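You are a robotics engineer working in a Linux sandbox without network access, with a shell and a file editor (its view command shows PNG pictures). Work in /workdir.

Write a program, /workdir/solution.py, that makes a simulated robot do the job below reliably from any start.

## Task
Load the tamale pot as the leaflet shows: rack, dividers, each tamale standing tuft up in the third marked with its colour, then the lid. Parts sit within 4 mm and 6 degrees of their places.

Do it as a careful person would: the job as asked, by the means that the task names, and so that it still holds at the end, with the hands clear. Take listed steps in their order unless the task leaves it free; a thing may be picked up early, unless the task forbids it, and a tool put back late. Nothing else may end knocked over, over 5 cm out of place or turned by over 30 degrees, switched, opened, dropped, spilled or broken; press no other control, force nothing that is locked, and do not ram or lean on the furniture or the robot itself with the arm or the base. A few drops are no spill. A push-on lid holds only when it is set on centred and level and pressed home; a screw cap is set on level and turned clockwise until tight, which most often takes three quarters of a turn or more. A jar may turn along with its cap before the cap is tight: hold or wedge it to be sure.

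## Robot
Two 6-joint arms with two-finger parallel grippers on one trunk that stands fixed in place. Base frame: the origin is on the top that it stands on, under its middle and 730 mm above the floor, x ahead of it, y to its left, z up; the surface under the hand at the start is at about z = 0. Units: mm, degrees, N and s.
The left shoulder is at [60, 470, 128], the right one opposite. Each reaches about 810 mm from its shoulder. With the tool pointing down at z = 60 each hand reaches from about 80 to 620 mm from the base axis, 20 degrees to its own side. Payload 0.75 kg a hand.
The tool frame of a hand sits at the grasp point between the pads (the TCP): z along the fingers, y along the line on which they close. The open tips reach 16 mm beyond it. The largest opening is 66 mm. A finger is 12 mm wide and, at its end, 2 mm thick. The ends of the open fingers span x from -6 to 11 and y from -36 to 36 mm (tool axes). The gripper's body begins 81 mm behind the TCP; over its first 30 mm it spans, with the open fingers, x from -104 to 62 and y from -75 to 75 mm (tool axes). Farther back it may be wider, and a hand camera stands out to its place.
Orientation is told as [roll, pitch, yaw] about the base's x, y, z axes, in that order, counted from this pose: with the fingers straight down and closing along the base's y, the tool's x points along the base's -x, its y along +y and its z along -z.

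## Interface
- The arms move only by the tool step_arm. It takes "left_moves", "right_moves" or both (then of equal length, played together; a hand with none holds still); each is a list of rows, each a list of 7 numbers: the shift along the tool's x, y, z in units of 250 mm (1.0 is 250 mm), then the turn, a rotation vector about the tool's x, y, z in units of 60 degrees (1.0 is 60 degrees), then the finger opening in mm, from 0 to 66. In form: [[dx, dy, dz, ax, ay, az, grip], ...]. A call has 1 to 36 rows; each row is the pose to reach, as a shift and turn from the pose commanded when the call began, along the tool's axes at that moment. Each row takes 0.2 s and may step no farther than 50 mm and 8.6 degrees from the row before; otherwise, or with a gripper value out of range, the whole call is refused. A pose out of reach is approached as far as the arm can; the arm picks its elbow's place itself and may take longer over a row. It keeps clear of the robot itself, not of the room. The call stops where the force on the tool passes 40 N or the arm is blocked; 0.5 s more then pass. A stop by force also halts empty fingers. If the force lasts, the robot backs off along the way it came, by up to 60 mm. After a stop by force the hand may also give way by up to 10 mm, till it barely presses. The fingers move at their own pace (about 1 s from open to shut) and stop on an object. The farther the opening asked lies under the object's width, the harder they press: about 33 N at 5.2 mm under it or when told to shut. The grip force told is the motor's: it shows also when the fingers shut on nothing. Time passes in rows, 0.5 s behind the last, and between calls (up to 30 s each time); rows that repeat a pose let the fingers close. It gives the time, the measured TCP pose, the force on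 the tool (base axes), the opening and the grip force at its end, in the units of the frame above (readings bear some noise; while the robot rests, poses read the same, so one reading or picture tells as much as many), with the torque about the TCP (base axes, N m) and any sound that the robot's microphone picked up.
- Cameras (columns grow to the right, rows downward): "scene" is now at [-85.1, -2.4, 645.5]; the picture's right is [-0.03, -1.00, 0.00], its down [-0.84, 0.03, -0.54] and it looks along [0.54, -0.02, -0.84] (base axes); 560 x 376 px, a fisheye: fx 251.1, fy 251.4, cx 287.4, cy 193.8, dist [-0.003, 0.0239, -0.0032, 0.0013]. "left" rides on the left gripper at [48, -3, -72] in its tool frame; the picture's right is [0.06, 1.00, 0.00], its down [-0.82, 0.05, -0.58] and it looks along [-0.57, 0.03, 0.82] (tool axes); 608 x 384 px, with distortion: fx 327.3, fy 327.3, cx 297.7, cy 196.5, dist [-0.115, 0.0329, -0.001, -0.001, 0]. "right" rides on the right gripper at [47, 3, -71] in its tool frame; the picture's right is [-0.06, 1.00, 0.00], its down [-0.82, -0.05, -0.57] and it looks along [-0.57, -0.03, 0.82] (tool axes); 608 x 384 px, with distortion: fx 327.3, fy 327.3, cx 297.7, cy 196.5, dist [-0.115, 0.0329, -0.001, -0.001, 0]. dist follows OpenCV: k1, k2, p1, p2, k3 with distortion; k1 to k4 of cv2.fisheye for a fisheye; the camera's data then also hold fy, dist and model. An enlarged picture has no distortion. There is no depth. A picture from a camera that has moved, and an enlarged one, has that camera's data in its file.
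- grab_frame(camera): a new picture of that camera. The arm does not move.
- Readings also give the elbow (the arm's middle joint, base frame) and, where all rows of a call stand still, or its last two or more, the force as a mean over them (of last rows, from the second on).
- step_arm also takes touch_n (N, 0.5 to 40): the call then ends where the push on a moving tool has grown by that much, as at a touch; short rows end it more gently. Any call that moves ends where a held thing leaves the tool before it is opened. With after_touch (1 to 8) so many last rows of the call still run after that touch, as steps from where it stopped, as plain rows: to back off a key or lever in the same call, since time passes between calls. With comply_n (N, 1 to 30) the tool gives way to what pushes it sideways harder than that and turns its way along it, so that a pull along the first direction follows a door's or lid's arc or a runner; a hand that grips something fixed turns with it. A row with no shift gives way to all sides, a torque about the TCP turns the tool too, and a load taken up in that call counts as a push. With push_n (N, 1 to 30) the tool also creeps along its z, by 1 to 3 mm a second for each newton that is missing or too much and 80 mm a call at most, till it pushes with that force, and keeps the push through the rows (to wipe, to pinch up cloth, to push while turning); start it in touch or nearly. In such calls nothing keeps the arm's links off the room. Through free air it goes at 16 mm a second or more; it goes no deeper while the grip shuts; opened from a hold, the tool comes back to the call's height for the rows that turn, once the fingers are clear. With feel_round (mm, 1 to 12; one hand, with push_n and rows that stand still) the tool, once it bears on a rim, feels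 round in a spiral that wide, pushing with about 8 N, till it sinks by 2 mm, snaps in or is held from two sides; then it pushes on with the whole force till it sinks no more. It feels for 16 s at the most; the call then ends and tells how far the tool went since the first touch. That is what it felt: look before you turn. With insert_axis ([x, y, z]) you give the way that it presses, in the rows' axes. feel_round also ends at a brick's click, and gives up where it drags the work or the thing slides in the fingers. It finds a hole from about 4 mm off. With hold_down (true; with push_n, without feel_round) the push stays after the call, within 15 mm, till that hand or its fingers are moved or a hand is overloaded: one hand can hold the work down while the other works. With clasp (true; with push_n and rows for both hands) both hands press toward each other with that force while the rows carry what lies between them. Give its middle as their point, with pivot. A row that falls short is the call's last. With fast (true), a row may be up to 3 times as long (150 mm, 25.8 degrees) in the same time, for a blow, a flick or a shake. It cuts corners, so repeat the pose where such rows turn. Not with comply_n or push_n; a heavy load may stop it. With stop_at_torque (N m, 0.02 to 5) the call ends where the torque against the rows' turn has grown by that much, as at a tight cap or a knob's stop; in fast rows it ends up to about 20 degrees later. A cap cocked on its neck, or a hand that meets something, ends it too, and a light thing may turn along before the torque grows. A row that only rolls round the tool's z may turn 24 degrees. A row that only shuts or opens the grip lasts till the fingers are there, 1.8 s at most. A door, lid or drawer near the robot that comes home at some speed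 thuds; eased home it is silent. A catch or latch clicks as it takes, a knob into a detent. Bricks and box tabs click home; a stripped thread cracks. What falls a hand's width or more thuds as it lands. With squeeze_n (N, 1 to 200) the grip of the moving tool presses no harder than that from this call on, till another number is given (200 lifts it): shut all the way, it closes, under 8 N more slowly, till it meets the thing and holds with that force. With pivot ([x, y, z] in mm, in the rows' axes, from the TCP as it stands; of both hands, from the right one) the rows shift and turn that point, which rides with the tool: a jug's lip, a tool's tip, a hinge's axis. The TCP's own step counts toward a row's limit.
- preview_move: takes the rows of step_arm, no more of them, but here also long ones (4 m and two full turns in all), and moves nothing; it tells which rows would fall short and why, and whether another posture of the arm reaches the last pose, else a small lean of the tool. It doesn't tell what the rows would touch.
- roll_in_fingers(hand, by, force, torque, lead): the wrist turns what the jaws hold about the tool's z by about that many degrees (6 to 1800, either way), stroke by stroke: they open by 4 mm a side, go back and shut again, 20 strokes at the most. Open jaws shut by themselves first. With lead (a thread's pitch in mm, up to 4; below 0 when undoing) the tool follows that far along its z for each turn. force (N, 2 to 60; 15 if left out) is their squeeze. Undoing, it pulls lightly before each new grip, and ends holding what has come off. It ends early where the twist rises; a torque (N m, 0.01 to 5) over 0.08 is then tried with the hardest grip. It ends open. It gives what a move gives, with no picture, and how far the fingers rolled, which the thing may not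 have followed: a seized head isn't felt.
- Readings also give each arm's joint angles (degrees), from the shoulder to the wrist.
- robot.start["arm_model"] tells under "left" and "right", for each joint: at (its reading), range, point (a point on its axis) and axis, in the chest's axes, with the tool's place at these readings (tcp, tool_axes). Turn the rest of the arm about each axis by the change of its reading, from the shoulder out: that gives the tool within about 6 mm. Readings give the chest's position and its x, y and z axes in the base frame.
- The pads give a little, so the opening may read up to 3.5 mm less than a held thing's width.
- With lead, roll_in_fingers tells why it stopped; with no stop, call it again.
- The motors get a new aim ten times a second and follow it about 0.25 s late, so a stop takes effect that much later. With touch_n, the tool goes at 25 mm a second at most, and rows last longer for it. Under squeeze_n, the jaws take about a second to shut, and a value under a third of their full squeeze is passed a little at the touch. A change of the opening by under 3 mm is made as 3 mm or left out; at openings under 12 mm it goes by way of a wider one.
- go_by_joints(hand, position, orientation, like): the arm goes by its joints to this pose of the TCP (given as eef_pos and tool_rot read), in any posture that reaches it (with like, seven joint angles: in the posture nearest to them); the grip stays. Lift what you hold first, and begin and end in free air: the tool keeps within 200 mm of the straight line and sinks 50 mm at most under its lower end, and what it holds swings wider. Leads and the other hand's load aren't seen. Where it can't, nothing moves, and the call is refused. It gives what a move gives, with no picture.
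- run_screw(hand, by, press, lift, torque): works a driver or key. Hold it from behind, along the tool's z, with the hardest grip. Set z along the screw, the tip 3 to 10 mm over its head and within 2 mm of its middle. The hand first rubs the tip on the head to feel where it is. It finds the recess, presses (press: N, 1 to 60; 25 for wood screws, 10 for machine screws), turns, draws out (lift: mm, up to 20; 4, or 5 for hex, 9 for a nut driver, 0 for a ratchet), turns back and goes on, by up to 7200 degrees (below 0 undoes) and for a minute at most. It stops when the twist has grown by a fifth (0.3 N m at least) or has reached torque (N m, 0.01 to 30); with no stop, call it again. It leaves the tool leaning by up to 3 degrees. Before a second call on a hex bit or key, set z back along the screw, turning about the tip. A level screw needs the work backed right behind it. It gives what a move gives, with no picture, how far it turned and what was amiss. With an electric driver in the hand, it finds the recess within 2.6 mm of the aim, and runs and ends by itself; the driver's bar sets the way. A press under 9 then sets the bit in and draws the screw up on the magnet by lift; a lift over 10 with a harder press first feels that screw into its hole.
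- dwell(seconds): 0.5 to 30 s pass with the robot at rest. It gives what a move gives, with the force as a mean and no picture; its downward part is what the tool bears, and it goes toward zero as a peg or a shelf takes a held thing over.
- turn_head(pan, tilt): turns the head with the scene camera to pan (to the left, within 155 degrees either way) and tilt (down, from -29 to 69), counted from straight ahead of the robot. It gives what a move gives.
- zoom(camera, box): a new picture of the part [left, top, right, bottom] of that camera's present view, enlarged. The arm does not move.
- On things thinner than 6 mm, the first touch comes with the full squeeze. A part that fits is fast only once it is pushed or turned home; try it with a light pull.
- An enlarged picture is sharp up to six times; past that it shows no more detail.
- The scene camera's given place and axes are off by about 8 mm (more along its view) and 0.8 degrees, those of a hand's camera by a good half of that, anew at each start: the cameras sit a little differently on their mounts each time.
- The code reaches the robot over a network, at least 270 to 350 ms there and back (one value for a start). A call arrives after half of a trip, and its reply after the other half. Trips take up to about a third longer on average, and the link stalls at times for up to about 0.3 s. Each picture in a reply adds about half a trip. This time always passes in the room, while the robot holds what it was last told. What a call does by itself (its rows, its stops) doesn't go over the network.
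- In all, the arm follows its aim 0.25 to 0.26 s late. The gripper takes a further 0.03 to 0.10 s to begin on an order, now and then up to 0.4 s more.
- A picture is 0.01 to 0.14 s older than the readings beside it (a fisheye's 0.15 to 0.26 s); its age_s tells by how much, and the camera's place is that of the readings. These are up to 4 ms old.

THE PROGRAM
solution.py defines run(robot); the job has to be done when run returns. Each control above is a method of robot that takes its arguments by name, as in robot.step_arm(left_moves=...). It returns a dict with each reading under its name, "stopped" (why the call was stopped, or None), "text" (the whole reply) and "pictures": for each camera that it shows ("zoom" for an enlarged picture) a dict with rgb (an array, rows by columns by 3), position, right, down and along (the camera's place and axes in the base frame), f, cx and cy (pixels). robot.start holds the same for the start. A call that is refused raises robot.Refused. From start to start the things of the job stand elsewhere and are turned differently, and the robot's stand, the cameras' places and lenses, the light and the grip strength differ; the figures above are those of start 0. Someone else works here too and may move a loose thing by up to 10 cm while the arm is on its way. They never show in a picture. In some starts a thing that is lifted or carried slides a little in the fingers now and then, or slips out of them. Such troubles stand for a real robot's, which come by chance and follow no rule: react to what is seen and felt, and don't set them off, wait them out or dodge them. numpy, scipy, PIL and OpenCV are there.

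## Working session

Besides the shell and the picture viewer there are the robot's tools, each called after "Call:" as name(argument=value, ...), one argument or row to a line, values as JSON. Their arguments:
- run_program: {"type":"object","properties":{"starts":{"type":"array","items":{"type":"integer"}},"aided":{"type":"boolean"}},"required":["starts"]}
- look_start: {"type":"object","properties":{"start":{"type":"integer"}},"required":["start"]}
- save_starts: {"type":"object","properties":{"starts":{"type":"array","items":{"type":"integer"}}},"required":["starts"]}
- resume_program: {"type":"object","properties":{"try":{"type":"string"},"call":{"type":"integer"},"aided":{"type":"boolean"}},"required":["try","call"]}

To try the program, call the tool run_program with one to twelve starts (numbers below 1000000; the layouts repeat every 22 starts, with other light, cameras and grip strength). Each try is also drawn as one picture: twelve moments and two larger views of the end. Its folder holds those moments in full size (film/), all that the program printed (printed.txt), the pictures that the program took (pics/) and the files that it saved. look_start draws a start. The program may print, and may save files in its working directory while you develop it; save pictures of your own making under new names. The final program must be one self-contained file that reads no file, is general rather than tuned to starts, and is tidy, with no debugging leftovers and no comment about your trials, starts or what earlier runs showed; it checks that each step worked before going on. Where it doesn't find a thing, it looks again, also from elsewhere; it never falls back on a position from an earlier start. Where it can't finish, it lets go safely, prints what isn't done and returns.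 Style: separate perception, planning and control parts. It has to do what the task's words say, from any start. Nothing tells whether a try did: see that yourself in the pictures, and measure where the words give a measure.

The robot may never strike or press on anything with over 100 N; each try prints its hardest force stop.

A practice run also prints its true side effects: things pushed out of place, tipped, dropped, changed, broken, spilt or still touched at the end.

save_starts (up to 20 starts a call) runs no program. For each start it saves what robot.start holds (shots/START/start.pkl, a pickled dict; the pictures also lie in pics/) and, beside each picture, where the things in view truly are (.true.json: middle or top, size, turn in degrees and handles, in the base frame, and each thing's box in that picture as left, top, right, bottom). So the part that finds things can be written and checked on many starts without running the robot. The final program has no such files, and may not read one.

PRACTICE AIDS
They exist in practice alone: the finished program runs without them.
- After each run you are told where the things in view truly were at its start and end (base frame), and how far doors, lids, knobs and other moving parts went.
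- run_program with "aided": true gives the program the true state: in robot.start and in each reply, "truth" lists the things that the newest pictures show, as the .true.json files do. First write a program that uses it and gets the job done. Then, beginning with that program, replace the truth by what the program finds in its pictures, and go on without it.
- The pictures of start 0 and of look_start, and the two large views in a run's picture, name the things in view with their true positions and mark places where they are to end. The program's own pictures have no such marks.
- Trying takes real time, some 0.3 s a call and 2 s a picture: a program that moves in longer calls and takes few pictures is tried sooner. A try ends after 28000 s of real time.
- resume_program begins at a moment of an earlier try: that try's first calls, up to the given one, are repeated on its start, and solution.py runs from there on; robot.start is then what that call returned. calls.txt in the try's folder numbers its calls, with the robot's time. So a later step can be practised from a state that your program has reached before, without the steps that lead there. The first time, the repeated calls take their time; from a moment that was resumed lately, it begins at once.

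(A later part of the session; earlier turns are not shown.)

```bash
cd /workdir; cat src/40_shapes.py src/70_rig.py src/80_scout.py
```

```text
# ======================================================================================
# Planning: the shapes of the station, the parts and the arms
# ======================================================================================

def balls(middles, radius):
    return np.column_stack([middles, np.broadcast_to(radius, len(middles))])


def finger_edges(opening, depths):
    """Points on the long edges of both fingers in the tool frame, as [finger, edge, depth]."""
    half = np.interp(depths, [-62, -50, FINGERTIP], [20, 28, 5.75])
    middle = np.interp(depths, [-50, FINGERTIP], [0, 1.75])
    thickness = np.clip(1.5 + 0.43 * (15 - depths), 1.5, 29)
    return np.array([[np.column_stack([middle + edge * half, side * (opening / 2 + face * thickness), depths])
                      for edge, face in itertools.product((-1, 1), (0, 1))] for side in (-1, 1)])


def finger_balls(opening):
    edges = finger_edges(opening, np.r_[FINGERTIP:-28:-3.0, -31:-76:-8.0])
    return balls(np.concatenate([edges[:, 1::2].reshape(-1, 3), edges[:, ::2, ::2].reshape(-1, 3)]), 0)


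GRIPPER_BALLS = np.concatenate([
    balls(grid([-8, 8], np.linspace(-63, 63, 9), [-88]), 15),          # the rail of the fingers
    balls([(49, 0, -84), (34, 0, -100)], 14),                          # the camera
    balls(grid([-98, -75], [-9, 9], [-122, -112]), 22),                # the bracket opposite
    balls([(-45, 0, -115), (-12, 0, -122)], (22, 32)),
    balls(grid([0], [0], [-150, -175, -200]), 38)])                    # the wrist


def keep_outs(chain):
    """The room round an arm's foot and round the camera's pole into which the robot lets no hand go."""
    return [Solid(shift(chain.read_shoulder * [1, 1, 0]), 0, 96, outer=117),
            Solid(np.eye(4), 0, 58, outer=60), Solid(np.eye(4), 0, 700, outer=52)]


def forearm_balls(chain, joints):
    elbow, wrist, _ = chain.links(joints)
    return wrist[..., None, :] + np.linspace(0, 0.8, 6)[:, None] * (elbow - wrist)[..., None, :], np.full(6, 36.0)


def arm_clearance(solids, chain, joints, opening, load=None):
    """How far the forearm, the gripper and the spheres of a load in the tool frame stay from the solids."""
    tool, as_read, hand = chain.pose(joints), chain.as_read(joints), [GRIPPER_BALLS, finger_balls(opening)]
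    checks = [(solids, tool, group) for group in hand + [load] * (load is not None)]
    checks += [(keep_outs(chain), as_read, group) for group in hand]
    gaps = [clearance(others, apply(poses, group[:, :3]), group[:, 3]) for others, poses, group in checks]
    return np.min([*gaps, clearance(solids, *forearm_balls(chain, joints))], 0)


def fixed_solids(shoulders):
    """The table, the work place to its left, the chair to its right, the camera's pole and the feet of the arms."""
    solids = [Solid(np.eye(4), -100, 0, (2000, 2000)),
              Solid(shift(300, 1060, 0), 0, 280, (500, 400)), Solid(shift(780, -880, 0), 0, 280, (300, 300)),
              Solid(np.eye(4), 0, 25, outer=50), Solid(np.eye(4), 0, 700, outer=35)]
    for x, y, _ in shoulders:
        solids += [Solid(shift(x, y, 0), 0, high, outer=radius) for high, radius in ((10, 105), (50, 76), (170, 58))]
        solids.append(Solid(shift(x - 130, y, 0), 0, 75, (80, 50)))
    return solids


def station_solids(board, pot):
    """The board, the leaflet that leans behind it, and the pot with its handles and rails."""
    leaflet = board @ shift(BOARD_SIZE[0] / 2 + 3, 0, -BOARD_TOP) @ turn("y", 19) @ shift(60, 0, 0)
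    return [Solid(board, -BOARD_TOP, 0, tuple(np.array(BOARD_SIZE) / 2)), Solid(leaflet, 0, 290, (60, 220)),
            Solid(pot, 0, POT_HEIGHT, outer=POT_OUTER, inner=POT_INNER), Solid(pot, 0, POT_FLOOR, outer=POT_OUTER),
            *(Solid(pot @ shift(0, side * 107, 0), 95, 125, (32, 15)) for side in (-1, 1)),
            *(Solid(pot @ upright(polar(87.0, third), third), 0, RAIL_HEIGHT, (3, 5)) for third in THIRDS)]


def stand_solid(pose):
    """The stand of a divider."""
    return Solid(pose, 0, STAND_HEIGHT, (37, 12))


def holds(places, headings, leans):
    """Tool poses whose fingertips pinch at the given places of a part."""
    heading, lean = grid(headings, leans).T
    return (shift(places)[:, None] @ pointing(heading, lean) @ shift(-1, 0, -PINCH)).reshape(-1, 4, 4)


def disc_balls(radius, low, high):
    half = (high - low) / 2
    return balls(polar(*grid([radius - half, radius / 2], np.arange(0, 360, 10), [low + half]).T), half)


LEVEL = 0.12


@dataclass
class Shape:
    """What planning knows of a kind of part, in the part's own frame."""
    solids: list        # each as the arguments of a Solid after its pose
    balls: np.ndarray
    alike: np.ndarray   # turns that leave the part looking the same
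    grasps: np.ndarray
    width: float        # where it is grasped
    squeeze: float
    slope: float = LEVEL    # how much more than needed the line between the fingers may slope


ANY_TURN = turn("z", np.arange(0, 360, 10))
# Under its top edge a divider counts as thicker, so that a finger which crosses it shows as a collision.
DIVIDER_SOLIDS = [(0, DIVIDER_HEIGHT - 3, (DIVIDER_LENGTH / 2, 3.5)),
                  (0, DIVIDER_HEIGHT, (DIVIDER_LENGTH / 2, DIVIDER_THICKNESS / 2))]
TAMALE_SOLIDS = [(0, 62, None, TAMALE_RADIUS), (62, 72, None, 16), (72, TAMALE_HEIGHT, None, 11.7)]
TAMALE_BALLS = np.concatenate([balls(grid([0], [0], [20, 35, 50, 64, 88]), (19.5, 19.5, 19.5, 16, 12)),
                               balls(polar(12.0, np.arange(0, 360, 45), 5), 5)])
SHAPES = {
    "rack": Shape([(0, RACK_DECK - 2, None, RACK_RADIUS), (0, RACK_HEIGHT, None, HUB_RADIUS)],
                  disc_balls(RACK_RADIUS, 0, RACK_DECK), turn("z", THIRDS),
                  holds([(0, 0, RACK_HEIGHT - 14)], np.arange(0, 120, 10), np.arange(5, 36, 5)), 2 * HUB_RADIUS, 30),
    "divider": Shape(DIVIDER_SOLIDS,
                     balls(grid(np.linspace(-0.5, 0.5, 7) * DIVIDER_LENGTH, [0], np.linspace(0, DIVIDER_HEIGHT, 8)), 1),
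                     turn("z", [0, 180]),
                     holds(grid([-12, 0, 12], [0], [DIVIDER_HEIGHT - 14]), [0], np.arange(-40, 41, 5)),
                     DIVIDER_THICKNESS, 30),
    "tamale": Shape(TAMALE_SOLIDS, TAMALE_BALLS, ANY_TURN, holds([(0, 0, 90)], [0], np.arange(-10, 36, 5)), 21, 6),
    "lid": Shape([(0, 14, None, LID_RADIUS), (0, 22, None, 50), (0, LID_HEIGHT, None, KNOB_RADIUS)],
                 disc_balls(LID_RADIUS, 0, 16), ANY_TURN,
                 holds([(0, 0, KNOB_LOW + 5)], [0], np.arange(0, 36, 5)), 2 * KNOB_RADIUS, 30)}
# A lying tamale is lifted by its body, or pulled along by its tuft.
BY_THE_BODY = replace(SHAPES["tamale"], width=2 * TAMALE_RADIUS, slope=0.4,
                      grasps=holds([(0, 0, 44)], [0], np.r_[-125:-39:5, 40:126:5]) @ shift(0, 0, 3))
BY_THE_TUFT = replace(SHAPES["tamale"], slope=0.8,
                      grasps=holds(grid([0], [0], [90, 94]), [0], np.r_[-130:-49:10, 50:131:10]))


@dataclass(eq=False)
class Part:
    kind: str
    pose: np.ndarray
    colour: str = None
    trail: tuple = ()    # the poses from which it has been taken

    @property
    def name(self):
        return f"{self.colour} {self.kind}" if self.colour else self.kind

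    @property
    def lies(self):
        return self.kind == "tamale" and tilt_of(self.pose) > 45

    @property
    def shape(self):
        return BY_THE_BODY if self.lies else SHAPES[self.kind]

    @property
    def middle(self):
        return self.shape.solids[-1][1] / 2 * UP

    @property
    def solids(self):
        return [Solid(self.pose, *size) for size in self.shape.solids]


@dataclass(eq=False)
class Seat:
    """A place in the pot's frame, what belongs there, and the part that is there."""
    kind: str
    pose: np.ndarray
    colour: str = None
    after: tuple = ()    # the seats to be filled before this one
    part: Part = None
    visits: int = 0

    name = Part.name


def leaflet_seats(thirds):
    """The places of the leaflet's steps. In each third the tamale next to the hub comes last."""
    deck = POT_FLOOR + RACK_DECK
    seats = [Seat("rack", shift(0, 0, POT_FLOOR))]
    seats += [Seat("divider", upright(polar(DIVIDER_SEAT, third, deck), third), after=tuple(seats)) for third in THIRDS]
    frame = tuple(seats)
    for colour in COLOURS:
        *outer, inner = (shift(polar(radius, thirds[colour] + angle, deck)) for radius, angle in TAMALE_SEATS)
        seats += [Seat("tamale", pose, colour, frame) for pose in outer]
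        seats.append(Seat("tamale", inner, colour, frame + tuple(seats[-2:])))
    return seats + [Seat("lid", shift(0, 0, POT_HEIGHT - LID_SKIRT), after=tuple(seats))]


def off_seat(part, place):
    """How many millimetres and degrees a part is off its place."""
    error, period = inv(place) @ part.pose, 360 / len(part.shape.alike)
    twist = 0 if part.shape.alike is ANY_TURN else abs(wrap(yaw_of(error), period))
    return norm(apply(error, part.middle) - part.middle), max(tilt_of(error), twist)


@dataclass
class World:
    """All that is known of the work place."""
    fixed: list
    pot: np.ndarray = None
    thirds: dict = None
    board: np.ndarray = None
    stands: list = field(default_factory=list)
    loose: list = field(default_factory=list)
    seats: list = field(default_factory=list)
    failed: list = field(default_factory=list)    # tool poses of grasps that came to nothing
    losses: list = field(default_factory=list)    # places near which a part has been lost, the latest first

    @property
    def parts(self):
        return self.loose + [seat.part for seat in self.seats if seat.part]

    @property
    def tamales(self):
        return [part for part in self.parts if part.kind == "tamale"]

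    @property
    def open_seats(self):
        return [seat for seat in self.seats if not seat.part and all(other.part for other in seat.after)]

    def solids(self, without=None):
        station = [] if self.board is None else station_solids(self.board, self.pot)
        return (self.fixed + station + list(map(stand_solid, self.stands))
                + [solid for part in self.parts if part is not without for solid in part.solids])

    def in_pot(self, pose):
        return norm(place_of(inv(self.pot) @ pose)[..., :2]) < POT_OUTER

    def missing(self, name):
        """How many parts of a name are neither in their seats nor known to be elsewhere."""
        return sum(seat.name == name for seat in self.seats) - sum(part.name == name for part in self.parts)

    def move_pot(self, pose):
        for part in self.parts:
            if self.in_pot(part.pose):
                part.pose = pose @ inv(self.pot) @ part.pose
        self.pot = pose
class Rig:
    """The arms and the eyes, and what is known of the work place."""

    def __init__(self, robot):
        start = robot.start
        chains = {hand: Chain(start["arm_model"][hand], np.array(start["chest position"])) for hand in HANDS}
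        mounts = {hand: inv(read_pose(start, hand)) @ told_pose(start["pictures"][hand]) for hand in HANDS}
        self.calibration = Calibration(chains, mounts)
        self.arms = {hand: Arm(robot, hand, self.calibration) for hand in HANDS}
        self.eyes = Eyes(robot, self.calibration)
        self.world = World(fixed_solids([chain.shoulder for chain in chains.values()]))

    @property
    def chains(self):
        return {hand: arm.chain for hand, arm in self.arms.items()}

    def way(self, arm, goal):
        finder = Pathfinder(self.world.solids(), arm.chain, max(arm.width, arm.opening), arm.part, arm.grasp)
        return finder.way(arm.joints, goal)

    def travel(self, arm, goal):
        arm.anchor()
        legs = self.way(arm, goal)
        if legs is None:
            raise Trouble(f"the {arm.name} arm finds no free way")
        for leg in legs:
            arm.follow(leg[1:], FAST)

    def park(self, but=None):
        """Bring the hands high to the sides, out of each other's way and out of the picture."""
        for hand, arm in self.arms.items():
            goal = shift(300, HANDS[hand] * 560, 340) @ pointing(HANDS[hand] * 20, 10)
            if arm is not but and norm(place_of(arm.pose - goal)) > 60:
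                self.travel(arm, goal)

    def look(self, arm, point, heading, lean, spin, distance):
        """A picture of a point from a hand that stays above all things, or None where it cannot get."""
        side, arm.opening = HANDS[arm.name], WIDEST
        tool = pointing(-side * heading, lean, -side * spin)
        goal = shift(point - apply(tool @ self.calibration.mount(arm.name), np.array([0, -0.3, 1]) * distance)) @ tool
        goal[2, 3] = max(goal[2, 3], 225)
        if arm.chain.slack(arm.chain.joints(goal)) < 0 or self.way(arm, goal) is None:
            return None
        self.park(but=arm)
        self.travel(arm, goal)
        return self.eyes.from_hand(arm)


# ======================================================================================
# The job: finding out how things stand
# ======================================================================================

# Looks from a hand: heading, lean and spin of the tool, and the camera's distance.
MARK_LOOKS = ((60, 15, 0, 230), (60, 12, 65, 190), (60, 12, -65, 190), (85, 35, -20, 240), (35, 35, 20, 240),
              (60, 25, 0, 150), (60, 28, 100, 230), (60, 28, -100, 230))
INSIDE_LOOKS = ((60, 10, 75, 170), (60, 28, 0, 170), (60, 10, -75, 170))
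TILES = grid([90, 290, 490], [-390, -130, 130, 390], [40])    # the middles of enlarged pictures of the table
BEHIND_POT = grid([140], [-50, 50], [30])                     # where the head's view is blocked
CORNERS = grid([520, 200], [-330, 330], [40])
# How far a part may be from where it is thought to be, along and about its own axes.
AT_REST = {"rack": [4, 4, 3, 2, 2, 2], "divider": [1.5, 3, 2, 1.5, 0.3, 1], "lid": [4, 4, 2.5, 1, 1, 0.1],
           "tamale": [4, 4, 2, 0.5, 0.5, 0.1], "lying": [2.5, 4, 4, 4, 1.5, 0.1]}
IN_HAND = {"rack": [3, 3, 3, 4, 4, 2], "divider": [4, 1.5, 4, 1.5, 4, 1], "lid": [3, 3, 3, 4, 4, 0.1],
           "tamale": [3, 3, 3, 4, 4, 0.1]}
IN_SEAT = {"rack": [3, 3, 3, 3, 3, 2], "divider": [2, 3, 3, 3, 3, 2], "lid": [3, 3, 3, 3, 3, 0.1],
           "tamale": [3, 3, 2, 3, 3, 0.1]}
SEATED = {"rack": 4.0, "divider": 4.0, "lid": 4.0, "tamale": 3.5}    # a part seen farther from its place is set anew


class Scout:
    """Looks at the work place and keeps the knowledge of it up to date."""

    def __init__(self, rig):
        self.rig, self.world, self.eyes, self.calibration = rig, rig.world, rig.eyes, rig.calibration

    def locate_pot(self):
        world = self.world
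        orders = [dict(zip(COLOURS, (180, 60 * side, -60 * side))) for side in (1, -1)]
        for pan, tilt in ((0, 64), (0, 55), (25, 60), (-25, 60)):
            wide = self.eyes.overview(pan, tilt)
            pot, world.thirds = find_pot(wide, (330, 0), 250, np.arange(0, 360, 10), orders)
            if pot is not None:
                view = self.eyes.zoom(apply(pot, MARK_LEVEL * UP), 270)
                fit = self.sight_pot(view, pot, 30)
                if fit:
                    break
        else:
            raise Trouble("the pot is not to be seen")
        self.calibration.first_pot = upright([*place_of(fit.pose)[:2], BOARD_TOP], yaw_of(fit.pose))
        self.calibration.add(view, fit)
        world.pot = self.calibration.pot
        world.board = find_board(self.eyes.placed(wide), world.pot)
        world.seats = leaflet_seats(world.thirds)

    def sight_pot(self, view, guess, radius):
        """The pot's fit in a view whose own pose is in doubt, or None."""
        thirds = self.world.thirds
        if radius:
            guess = find_pot(view, place_of(guess), radius, yaw_of(guess) + np.arange(-12, 13, 3), [thirds])[0]
        fit = None if guess is None else fit_pot([view], guess, thirds, [20, 20, 20, 5, 5, 5], 8 if radius else 5)
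        return fit if fit and fit.support > 30 else None

    def calibrate(self):
        """Look at the pot's marks with each hand from several postures. Gives the views."""
        views = []
        for arm in self.rig.arms.values():
            seen = 0
            for look in MARK_LOOKS:
                view = self.rig.look(arm, apply(self.world.pot, MARK_LEVEL * UP), *look)
                fit = view and self.sight_pot(view, self.calibration.pot, 0 if seen else 60)
                if fit:
                    seen += 1
                    self.calibration.add(view, fit)
                    views.append(view)
            if seen < 4:
                raise Trouble(f"the {arm.name} hand does not see the pot's marks")
        self.world.pot = self.calibration.pot
        return views

    def track_pot(self, search=False):
        """Follow the pot if it has shifted, or with `search` if it stands elsewhere. Gives the view used."""
        world = self.world
        guess = world.pot
        if search:
            wide = self.eyes.zoom(apply(guess, MARK_LEVEL * UP), 460)
            found = find_pot(wide, place_of(guess), 130, yaw_of(guess) + np.arange(-45, 46, 3), [world.thirds])[0]
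            guess = guess if found is None else found
        view = self.eyes.zoom(apply(guess, MARK_LEVEL * UP), 270)
        view.screens = [solid for part in world.parts if part.kind == "lid" for solid in part.solids]
        fit = fit_pot([view], guess, world.thirds, [3, 3, 0.05, 0.01, 0.01, 2], 5)
        if fit.support > 25:
            world.move_pot(fit.pose)
        elif not search:
            return self.track_pot(search=True)
        return view

    # ---- outside the pot

    def survey(self, hand_views=()):
        """Find the parts that are not in the pot: from the head, and those that are hidden from the hands."""
        world = self.world
        self.rig.park()
        world.board = find_board(self.eyes.placed(self.eyes.scene), self.calibration.pot)
        world.loose = [part for part in world.loose if world.in_pot(part.pose)]
        tiles = [self.eyes.zoom(middle, 380) for middle in TILES]
        self.find_metal_parts(list(zip(tiles, TILES)))
        self.find_tamales(tiles)
        self.find_tamales(tiles + [self.eyes.placed(view) for view in hand_views])
        for point in (*world.losses[:2], *(place_of(world.pot) + BEHIND_POT), *CORNERS):
            if not any(world.missing(seat.name) for seat in world.seats):
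                break
            arm = self.rig.arms["left" if point[1] > 0 else "right"]
            heading = abs(bearing(point - arm.chain.shoulder))
            looks = [self.rig.look(arm, point, heading + swing, 25, spin, 260) for swing, spin in ((-10, 0), (15, 50))]
            views = list(filter(None, looks))
            self.find_metal_parts([(view, point) for view in views])
            self.find_tamales(tiles + views)

    def confirm(self, kind, guess, view, spread, screens=()):
        """Note a likely part if an enlarged picture bears it out, or else the hand's picture that showed it."""
        part = Part(kind, guess)
        for witness in [self.eyes.zoom(apply(guess, part.middle), 250)] + [view] * (view.camera != "scene"):
            part.pose = fit_part([witness], part, [guess], spread, 5, self.world.solids() + list(screens))
            if part.pose is not None and not self.world.in_pot(part.pose):
                self.world.loose.append(part)
                return True
        return False

    def find_metal_parts(self, sights):
        """Add the rack, the lid and the dividers if they are missing. Each sight is a view and its middle."""
        world = self.world

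        def likely(kind, search, least):
            found = [(score, (pose, view)) for view, middle in sights * bool(world.missing(kind))
                     for score, pose in search(view, shift(*middle[:2], BOARD_TOP))]
            return itertools.takewhile(lambda _: world.missing(kind), ranked(found, least))

        yaws = np.arange(0, 120, 4)
        for pose, view in likely("rack", lambda view, near: [find_rack(view, raised(near, -3), 170, yaws)], 0.05):
            self.confirm("rack", pose, view, [6, 6, 5, 5, 5, 3])
        for pose, view in likely("lid", lambda view, near: [find_lid(view, near, 170)], 0.6):
            self.confirm("lid", pose, view, [8, 8, 3, 3, 3, 0.1])
        for pose, view in likely("divider", lambda view, near: find_dividers(view, world.board, near, 145), 0.5):
            new = all(norm(place_of(pose - part.pose)) > 40 for part in world.loose) and not world.in_pot(pose)
            if new and self.confirm("divider", pose, view, [4, 4, 0.3, 2, 0.3, 1], [stand_solid(pose)]):
                world.stands = [stand for stand in world.stands if norm(place_of(stand - pose)) > 30]
                world.stands.append(world.loose[-1].pose)

    def find_tamales(self, views):
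        """Add the missing tamales that the views show. Where two colours claim one, the likelier has it."""
        world, found = self.world, []
        for colour in COLOURS:
            wanted = world.missing(f"{colour} tamale")
            if wanted:
                poses = likely_rests(views, colour, world.pot, world.board)
                for other in world.tamales:
                    poses = poses[apart(poses, other.pose)]
                known = [other.pose for other in world.tamales if other.colour == colour]
                found += [(merit, Part("tamale", pose, colour))
                          for merit, pose in best_tamales(views, colour, poses, world.pot, known, wanted)]
        for part in ranked(found, 0):
            if all(apart(part.pose, other.pose) for other in world.tamales):
                world.loose.append(part)

    # ---- inside the pot

    def inspect(self):
        """See what is in the pot and whether it sits right. What does not is counted as loose."""
        world = self.world
        self.rig.park()
        world.loose = [part for part in world.loose if not world.in_pot(part.pose)]
        doubtful = [seat for seat in world.open_seats if seat.visits and world.missing(seat.name)]
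        due = [seat for seat in world.seats if seat.part or seat in doubtful]
        scene = self.track_pot(search=True)
        if not due or due[-1].kind == "lid" and self.examine(due.pop(), [scene]):
            return
        looks = [self.rig.look(self.rig.arms["right"], apply(world.pot, 110 * UP), *look) for look in INSIDE_LOOKS]
        for seat in due[len(due) > 1:]:
            self.examine(seat, [scene, *filter(None, looks)])

    def examine(self, seat, views):
        """Note whether a part is in its seat or askew near it. Gives whether it was seen at all."""
        world, place = self.world, self.world.pot @ seat.pose
        part, seat.part = Part(seat.kind, place, seat.colour), None
        part.pose = fit_part(views, part, near_seat(views[0], seat.kind, place), IN_SEAT[seat.kind], 6, world.solids())
        if part.pose is None:
            return False
        distance, angle = off_seat(part, place)
        if distance < (SEATED[seat.kind] if seat.visits < 4 else 6) and angle < 6:
            seat.part = part
        else:
            world.loose.append(part)
        return True
```

```bash
cd /workdir; cat src/45_plan.py
```

```text
# ======================================================================================
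# Planning: grasps and ways
# ======================================================================================

STAND_OFF = 70.0     # from this far back along the fingers the hand comes in, and there it goes back to
WIDE, NARROW, SNUG = 24.0, 14.0, 9.0    # how much wider than a part the fingers open, by the room there is
EASY, FAIR = 6.5, 10.0    # a transfer that costs less ends the search for one of its kind, or of any kind


def raised(poses, height):
    return shift(0, 0, height) @ poses


def backed(poses, distance):
    return poses @ shift(0, 0, -np.asarray(distance, float))


def hover_height(world, pose):
    """How far above a resting pose a part hangs clear of the pot's rim or of the table."""
    rim = place_of(world.pot)[2] + POT_HEIGHT
    return np.where(world.in_pot(pose), np.maximum(rim + 10 - place_of(pose)[..., 2], 25), 35.0)


def strain(solids, own, chain, tools, rise, opening):
    """How hard it is for an arm to come to each tool pose and to leave it; infinite if it cannot.

    The solids of the part itself, `own`, are in the way of the empty hand only.
    """
    joints = chain.joints(np.stack([*(backed(tools, share * STAND_OFF) for share in (0, 0.3, 1)),
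                                    *(raised(tools, share * rise) for share in (0.12, 0.3, 1))], 1))
    slack = chain.slack(joints).min(1)
    able = (slack > 0) & (np.ptp(joints, axis=1).max(-1) < 70)
    costs = np.full(len(tools), np.inf)
    if able.any():
        gap = np.hstack([arm_clearance(near, chain, way.reshape(-1, 6), opening).reshape(-1, 3)
                         for near, way in ((solids + own, joints[able, :3]), (solids, joints[able, 3:]))]).min(1)
        twist = ((joints[able, 0][:, [3, 5]] / [100, 140]) ** 2).sum(-1)
        costs[able] = np.where(gap > -1.5, 25 / (np.maximum(gap, -1.5) + 4) + 4 / (slack[able] + 2) + twist, np.inf)
    return costs


def easiest(world, chain, part, poses, grasps, opening, slope=LEVEL, taking=False):
    """For each grasp, the least strain of leaving or taking the part in any of the poses, and which pose that is."""
    tools = poses[:, None] @ grasps
    slopes = np.abs(tools[..., 2, 1])
    level = slopes < slopes.min() + slope
    rise = np.broadcast_to(hover_height(world, poses)[:, None], level.shape)
    costs = np.full(level.shape, np.inf)
    costs[level] = strain(world.solids(part), part.solids if taking else [], chain, tools[level], rise[level], opening)
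    costs += 4 * (slopes - slopes.min())
    for failed in world.failed if taking else ():
        near, alike = norm(place_of(tools - failed)) < 20, norm((tools - failed)[..., :3, 2]) < 0.2
        costs += near * (2 + 18 * alike)
    return costs.min(0), costs.argmin(0)


@dataclass
class Transfer:
    """One arm takes a part at `source` with a grasp and sets it down at `target`."""
    cost: float
    hand: str
    part: Part
    shape: Shape
    opening: float
    grasp: np.ndarray
    source: np.ndarray
    target: np.ndarray
    seat: Seat = None


def plan_transfer(world, chains, part, shape, targets, spare):
    """The easiest way to bring a part to one of the target poses, or None."""
    sources, targets = part.pose @ shape.alike, (targets[:, None] @ shape.alike).reshape(-1, 4, 4)
    opening, best = shape.width + (SNUG if world.in_pot(part.pose) else spare), None
    for hand, chain in chains.items() if len(targets) else ():
        taking, source = easiest(world, chain, part, sources, shape.grasps, opening, shape.slope, taking=True)
        able = np.isfinite(taking)
        if able.any():
            grasps = shape.grasps[able]
            leaving, target = easiest(world, chain, part, targets, grasps, shape.width + SNUG)
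            costs = taking[able] + leaving + (WIDE - spare) / 5
            k = costs.argmin()
            if costs[k] < (best.cost if best else np.inf):
                best = Transfer(costs[k], hand, part, shape, opening,
                                grasps[k], sources[source[able][k]], targets[target[k]])
    return best


def retarget(world, chain, plan, grasp):
    """The easiest of the alike target poses with a grasp that has changed on the way, or None."""
    targets = plan.target @ plan.shape.alike
    costs, which = easiest(world, chain, plan.part, targets, grasp[None], plan.shape.width + SNUG)
    return targets[which[0]] if np.isfinite(costs[0]) else None


def roomiest(world, chains, part, places, most):
    """Of places for the middle of a part, a few that have room round them and are easy to reach."""
    solids = [solid for solid in world.solids(part) if solid.bounds[1][2] > BOARD_TOP + 1]
    solids += [solid for chain in chains.values() for solid in keep_outs(chain)]
    room = np.min([solid.distance(places * [1, 1, 0] + 25 * UP) for solid in solids], 0)
    reach = np.min([np.abs(norm(places - chain.shoulder) - 330) for chain in chains.values()], 0)
    merit = np.minimum(room, 110) - 0.1 * reach - 0.05 * norm(places - place_of(part.pose))
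    merit[(room < 50) | world.in_pot(shift(places))] = -np.inf
    chosen = []
    while len(chosen) < most and np.isfinite(merit.max(initial=-np.inf)):
        chosen.append(places[merit.argmax()])
        merit[norm(places - chosen[-1]) < 70] = -np.inf
    return np.reshape(chosen, (-1, 3))


def free_spots(world, chains, part, most):
    """Level places on the board or the table where a tamale can be set down."""
    places = grid(np.arange(130, 480, 20), np.arange(-480, 481, 20), [0])
    places = places[(np.abs(beyond_board(world.board, places)) > 35) & (np.abs(places[:, 1] - part.pose[1, 3]) < 380)]
    places[:, 2] = ground(world.board, places)
    return shift(roomiest(world, chains, part, places, most))


def pull_targets(world, chains, part):
    """Poses with more room to which a lying tamale can be pulled in a straight line."""
    middle, spheres = apply(part.pose, TAMALE_HEIGHT / 2 * UP), part.shape.balls
    steps = polar(*grid([60, 100], np.arange(0, 360, 20)).T)
    swept = apply(shift(np.linspace(0, 1, 12)[:, None, None] * steps + 6 * UP) @ part.pose, spheres[:, :3])
    gaps = clearance(world.solids(part), swept.reshape(-1, len(spheres), 3), spheres[:, 3]).reshape(12, -1)
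    ends = (middle + steps)[gaps.min(0) > min(gaps[0, 0], 3) - 1]
    level = ground(world.board, ends) == ground(world.board, middle)
    ends = ends[level & (np.abs(ends[:, 1]) < 490) & (ends[:, 0] > 0)]
    return shift(roomiest(world, chains, part, ends, 3) - middle) @ part.pose


def loadings(world, chains, parts, spare):
    """Transfers that bring one of the parts straight into its seat."""
    for part, seat in itertools.product(parts, world.open_seats):
        if part.name == seat.name and not part.lies:
            plan = plan_transfer(world, chains, part, part.shape, (world.pot @ seat.pose)[None], spare)
            if plan:
                yield replace(plan, seat=seat)


def imagined(world, part, pose):
    """The world with a loose part in another pose, and that part."""
    moved = replace(part, pose=pose)
    return replace(world, loose=[moved if other is part else other for other in world.loose]), moved


def lay_targets(world, chains, part, spots):
    """Poses in which a tamale can be laid on one of the spots such that it is easy to stand up."""
    laid = turn("z", np.arange(90, 271, 30)) @ shift(-TAMALE_HEIGHT / 2, 0, TAMALE_RADIUS) @ turn("y", 90)
    targets = []
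    for spot, pose in itertools.product(spots, laid):
        after, moved = imagined(world, part, spot @ pose)
        plan = plan_transfer(after, chains, moved, BY_THE_BODY, spot[None], WIDE)
        if plan and plan.cost < EASY:
            targets.append(moved.pose)
    return np.reshape(targets, (-1, 4, 4))


def uprightings(world, chains, parts, spare):
    """Transfers that stand a lying tamale up, lay it down handier, or pull it into the open."""

    def ways(part):
        spots = free_spots(world, chains, part, 5)
        yield BY_THE_BODY, spots, 0
        yield BY_THE_BODY, lay_targets(world, chains, part, spots[:3]), 3
        if not world.in_pot(part.pose):
            yield BY_THE_TUFT, pull_targets(world, chains, part), 2

    for part in parts:
        for shape, targets, extra in ways(part):
            for former in (part.pose, *part.trail):
                targets = targets[apart(targets, former) | (targets[:, :3, 2] @ former[:3, 2] < 0.9)]
            plan = plan_transfer(world, chains, part, shape, targets, spare)
            if plan:
                yield replace(plan, cost=plan.cost + extra)


def detours(world, chains, parts, spare):
    """Transfers of a standing tamale to a free spot. They cost as much again as its loading from there."""
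    for part in parts:
        for spot in free_spots(world, chains, part, 16):
            plan = plan_transfer(world, chains, part, part.shape, spot[None], spare)
            if plan:
                after, moved = imagined(world, part, spot)
                loading = cheapest(loadings(after, chains, [moved], WIDE), EASY)
                if loading or world.in_pot(part.pose):
                    yield replace(plan, cost=plan.cost + (loading.cost if loading else 3 * FAIR))


def cheapest(plans, enough):
    best = None
    for plan in plans:
        if best is None or plan.cost < best.cost:
            best = plan
        if best.cost < enough:
            break
    return best


def best_transfer(world, chains):
    """What is best moved next, or None. What has gone astray in the pot comes first."""
    kinds = {seat.kind for seat in world.open_seats}
    astray = [part for part in world.loose if world.in_pot(part.pose)]
    parts = astray or [part for part in world.loose if part.kind in kinds]
    parts.sort(key=lambda part: (part.lies, -norm(place_of(part.pose - world.pot)) * (part.kind == "divider")))
    lying = [part for part in parts if part.lies]
    standing = [part for part in parts if part.kind == "tamale" and not part.lies]
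    searches = ((loadings, parts, WIDE, EASY), (loadings, parts, NARROW, EASY),
                *((uprightings, lying, spare, FAIR) for spare in (WIDE, NARROW, SNUG)),
                (loadings, parts, SNUG, FAIR), (detours, standing, NARROW, FAIR))
    plans = (cheapest(search(world, chains, some, spare), enough) for search, some, spare, enough in searches)
    return cheapest(filter(None, plans), FAIR)


def straight_way(chain, first, last):
    """Joint angles that take the tool straight from one pose to another."""
    step = to_step(inv(first) @ last)
    return chain.joints(blend(first, last, np.linspace(0, 1, 3 + int(max(norm(step[:3]) / 6, norm(step[3:]) / 2)))))


def arched_way(chain, first, last, arch, upward):
    """Joint angles between two postures, the shoulder leaning back by `arch` in the middle.

    `upward`, a direction in the tool frame, is kept from swaying on the way.
    """
    shares = np.linspace(0, 1, 4 + int(np.abs(last - first).max() / 2.5 + arch))[:, None]
    line = first + shares * (last - first)
    _, wrist, tool = chain.links(line)
    arched = chain.links(line - arch * np.sin(np.pi * shares) * [0, 1, 0, 0, 0, 0])[1]
    sway = np.zeros((len(line), 3))
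    if upward is not None:
        now = tool[:, :3, :3] @ upward
        wanted = unit(now[0] + shares * (now[-1] - now[0]))
        sway = unit(np.cross(now, wanted)) * np.degrees(np.arccos(np.clip((now * wanted).sum(-1), -1, 1)))[:, None]
    return chain.joints(from_step(np.hstack([arched, sway])) @ shift(-wrist) @ tool)


@dataclass
class Exit:
    """Straight legs of joint angles that lead from a pose into the open, and the room where they end."""
    legs: list
    end: np.ndarray
    room: float
    cost: float = 0.0


class Pathfinder:
    """Finds ways among solids for an arm and what it holds: out into the open, across, and in again."""

    def __init__(self, solids, chain, opening, part=None, grasp=None):
        self.solids, self.chain, self.opening = solids, chain, opening
        self.load = part and balls(apply(inv(grasp), part.shape.balls[:, :3]), part.shape.balls[:, 3])
        self.upward = grasp[2, :3] if part and not part.lies else None

    def gaps(self, way):
        slack = self.chain.slack(way)
        if slack.min() > min(slack[[0, -1]].min(), 0) - 3 and np.abs(np.diff(way, axis=0)).max() < 15:
            return arm_clearance(self.solids, self.chain, way, self.opening, self.load)
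        return np.full(len(way), -np.inf)

    def extended(self, exit_, step):
        """An exit that goes on by a step, or None if that is out of reach or makes things tighter."""
        pose = self.chain.pose(exit_.end)
        way = straight_way(self.chain, pose, shift(step) @ pose)
        room = self.gaps(way)
        if not np.isfinite(room[0]) or room.min() < min(room[0], 2) - 2 or self.chain.slack(way[-1]) < 0:
            return None
        return Exit(exit_.legs + [way], way[-1], room[-1], exit_.cost + 30 + norm(step))

    def columns(self, foot):
        """An exit, and those that go on from it straight up."""
        higher = (self.extended(foot, height * UP) for height in (30, 60, 95, 130, 170))
        return [foot, *itertools.takewhile(bool, higher)]

    def exits(self, joints, sideways):
        here = Exit([], joints, self.gaps(np.array([joints] * 2))[0])
        steps = polar(*grid([40, 80], np.arange(0, 360, 45), [10]).T) if sideways else ()
        aside = [self.columns(foot) for foot in filter(None, (self.extended(here, step) for step in steps))]
        aside.sort(key=lambda column: -sum(exit_.room for exit_ in column))
        return [exit_ for column in [self.columns(here), *aside[:2]] for exit_ in column]

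    def join(self, outs, ins):
        options = sorted(itertools.product(outs, ins, (0, 10, 20, 35)),
                         key=lambda option: option[0].cost + option[1].cost + 5 * option[2])
        tried = {}
        for margin, at_ends in ((24, 18), (18, 9), (9, 5), (3, 1)):
            for index, (first, last, arch) in enumerate(options):
                if min(first.room, last.room) < at_ends:
                    continue
                if index not in tried:
                    across = arched_way(self.chain, first.end, last.end, arch, self.upward)
                    tried[index] = across, self.gaps(across)
                across, room = tried[index]
                tcp = place_of(self.chain.pose(across))
                from_ends = np.minimum(norm(tcp - tcp[0]), norm(tcp - tcp[-1]))
                if (room > np.minimum(at_ends - 1 + 0.1 * from_ends, margin)).all():
                    return first.legs + [across] + [leg[::-1] for leg in last.legs[::-1]]
        return None

    def way(self, joints, goal):
        """Legs of joint angles from a posture to a tool pose, or None."""
        goal = self.chain.joints(goal)
        ways = (self.join(self.exits(joints, first), self.exits(goal, last))
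                for first, last in ((False, False), (True, False), (False, True)))
        return next(filter(None, ways), None)


def next_transfer(world, chains):
    """The best transfer for which there is a way to carry the part, or None."""
    for _ in range(6):
        plan = best_transfer(world, chains)
        if plan is None or plan.shape is BY_THE_TUFT:
            return plan
        chain = chains[plan.hand]
        first, last = (raised(pose, hover_height(world, pose)) @ plan.grasp for pose in (plan.source, plan.target))
        finder = Pathfinder(world.solids(plan.part), chain, plan.shape.width, plan.part, plan.grasp)
        if finder.way(chain.joints(first), last):
            return plan
        world.failed.append(plan.source @ plan.grasp)
    return None
```

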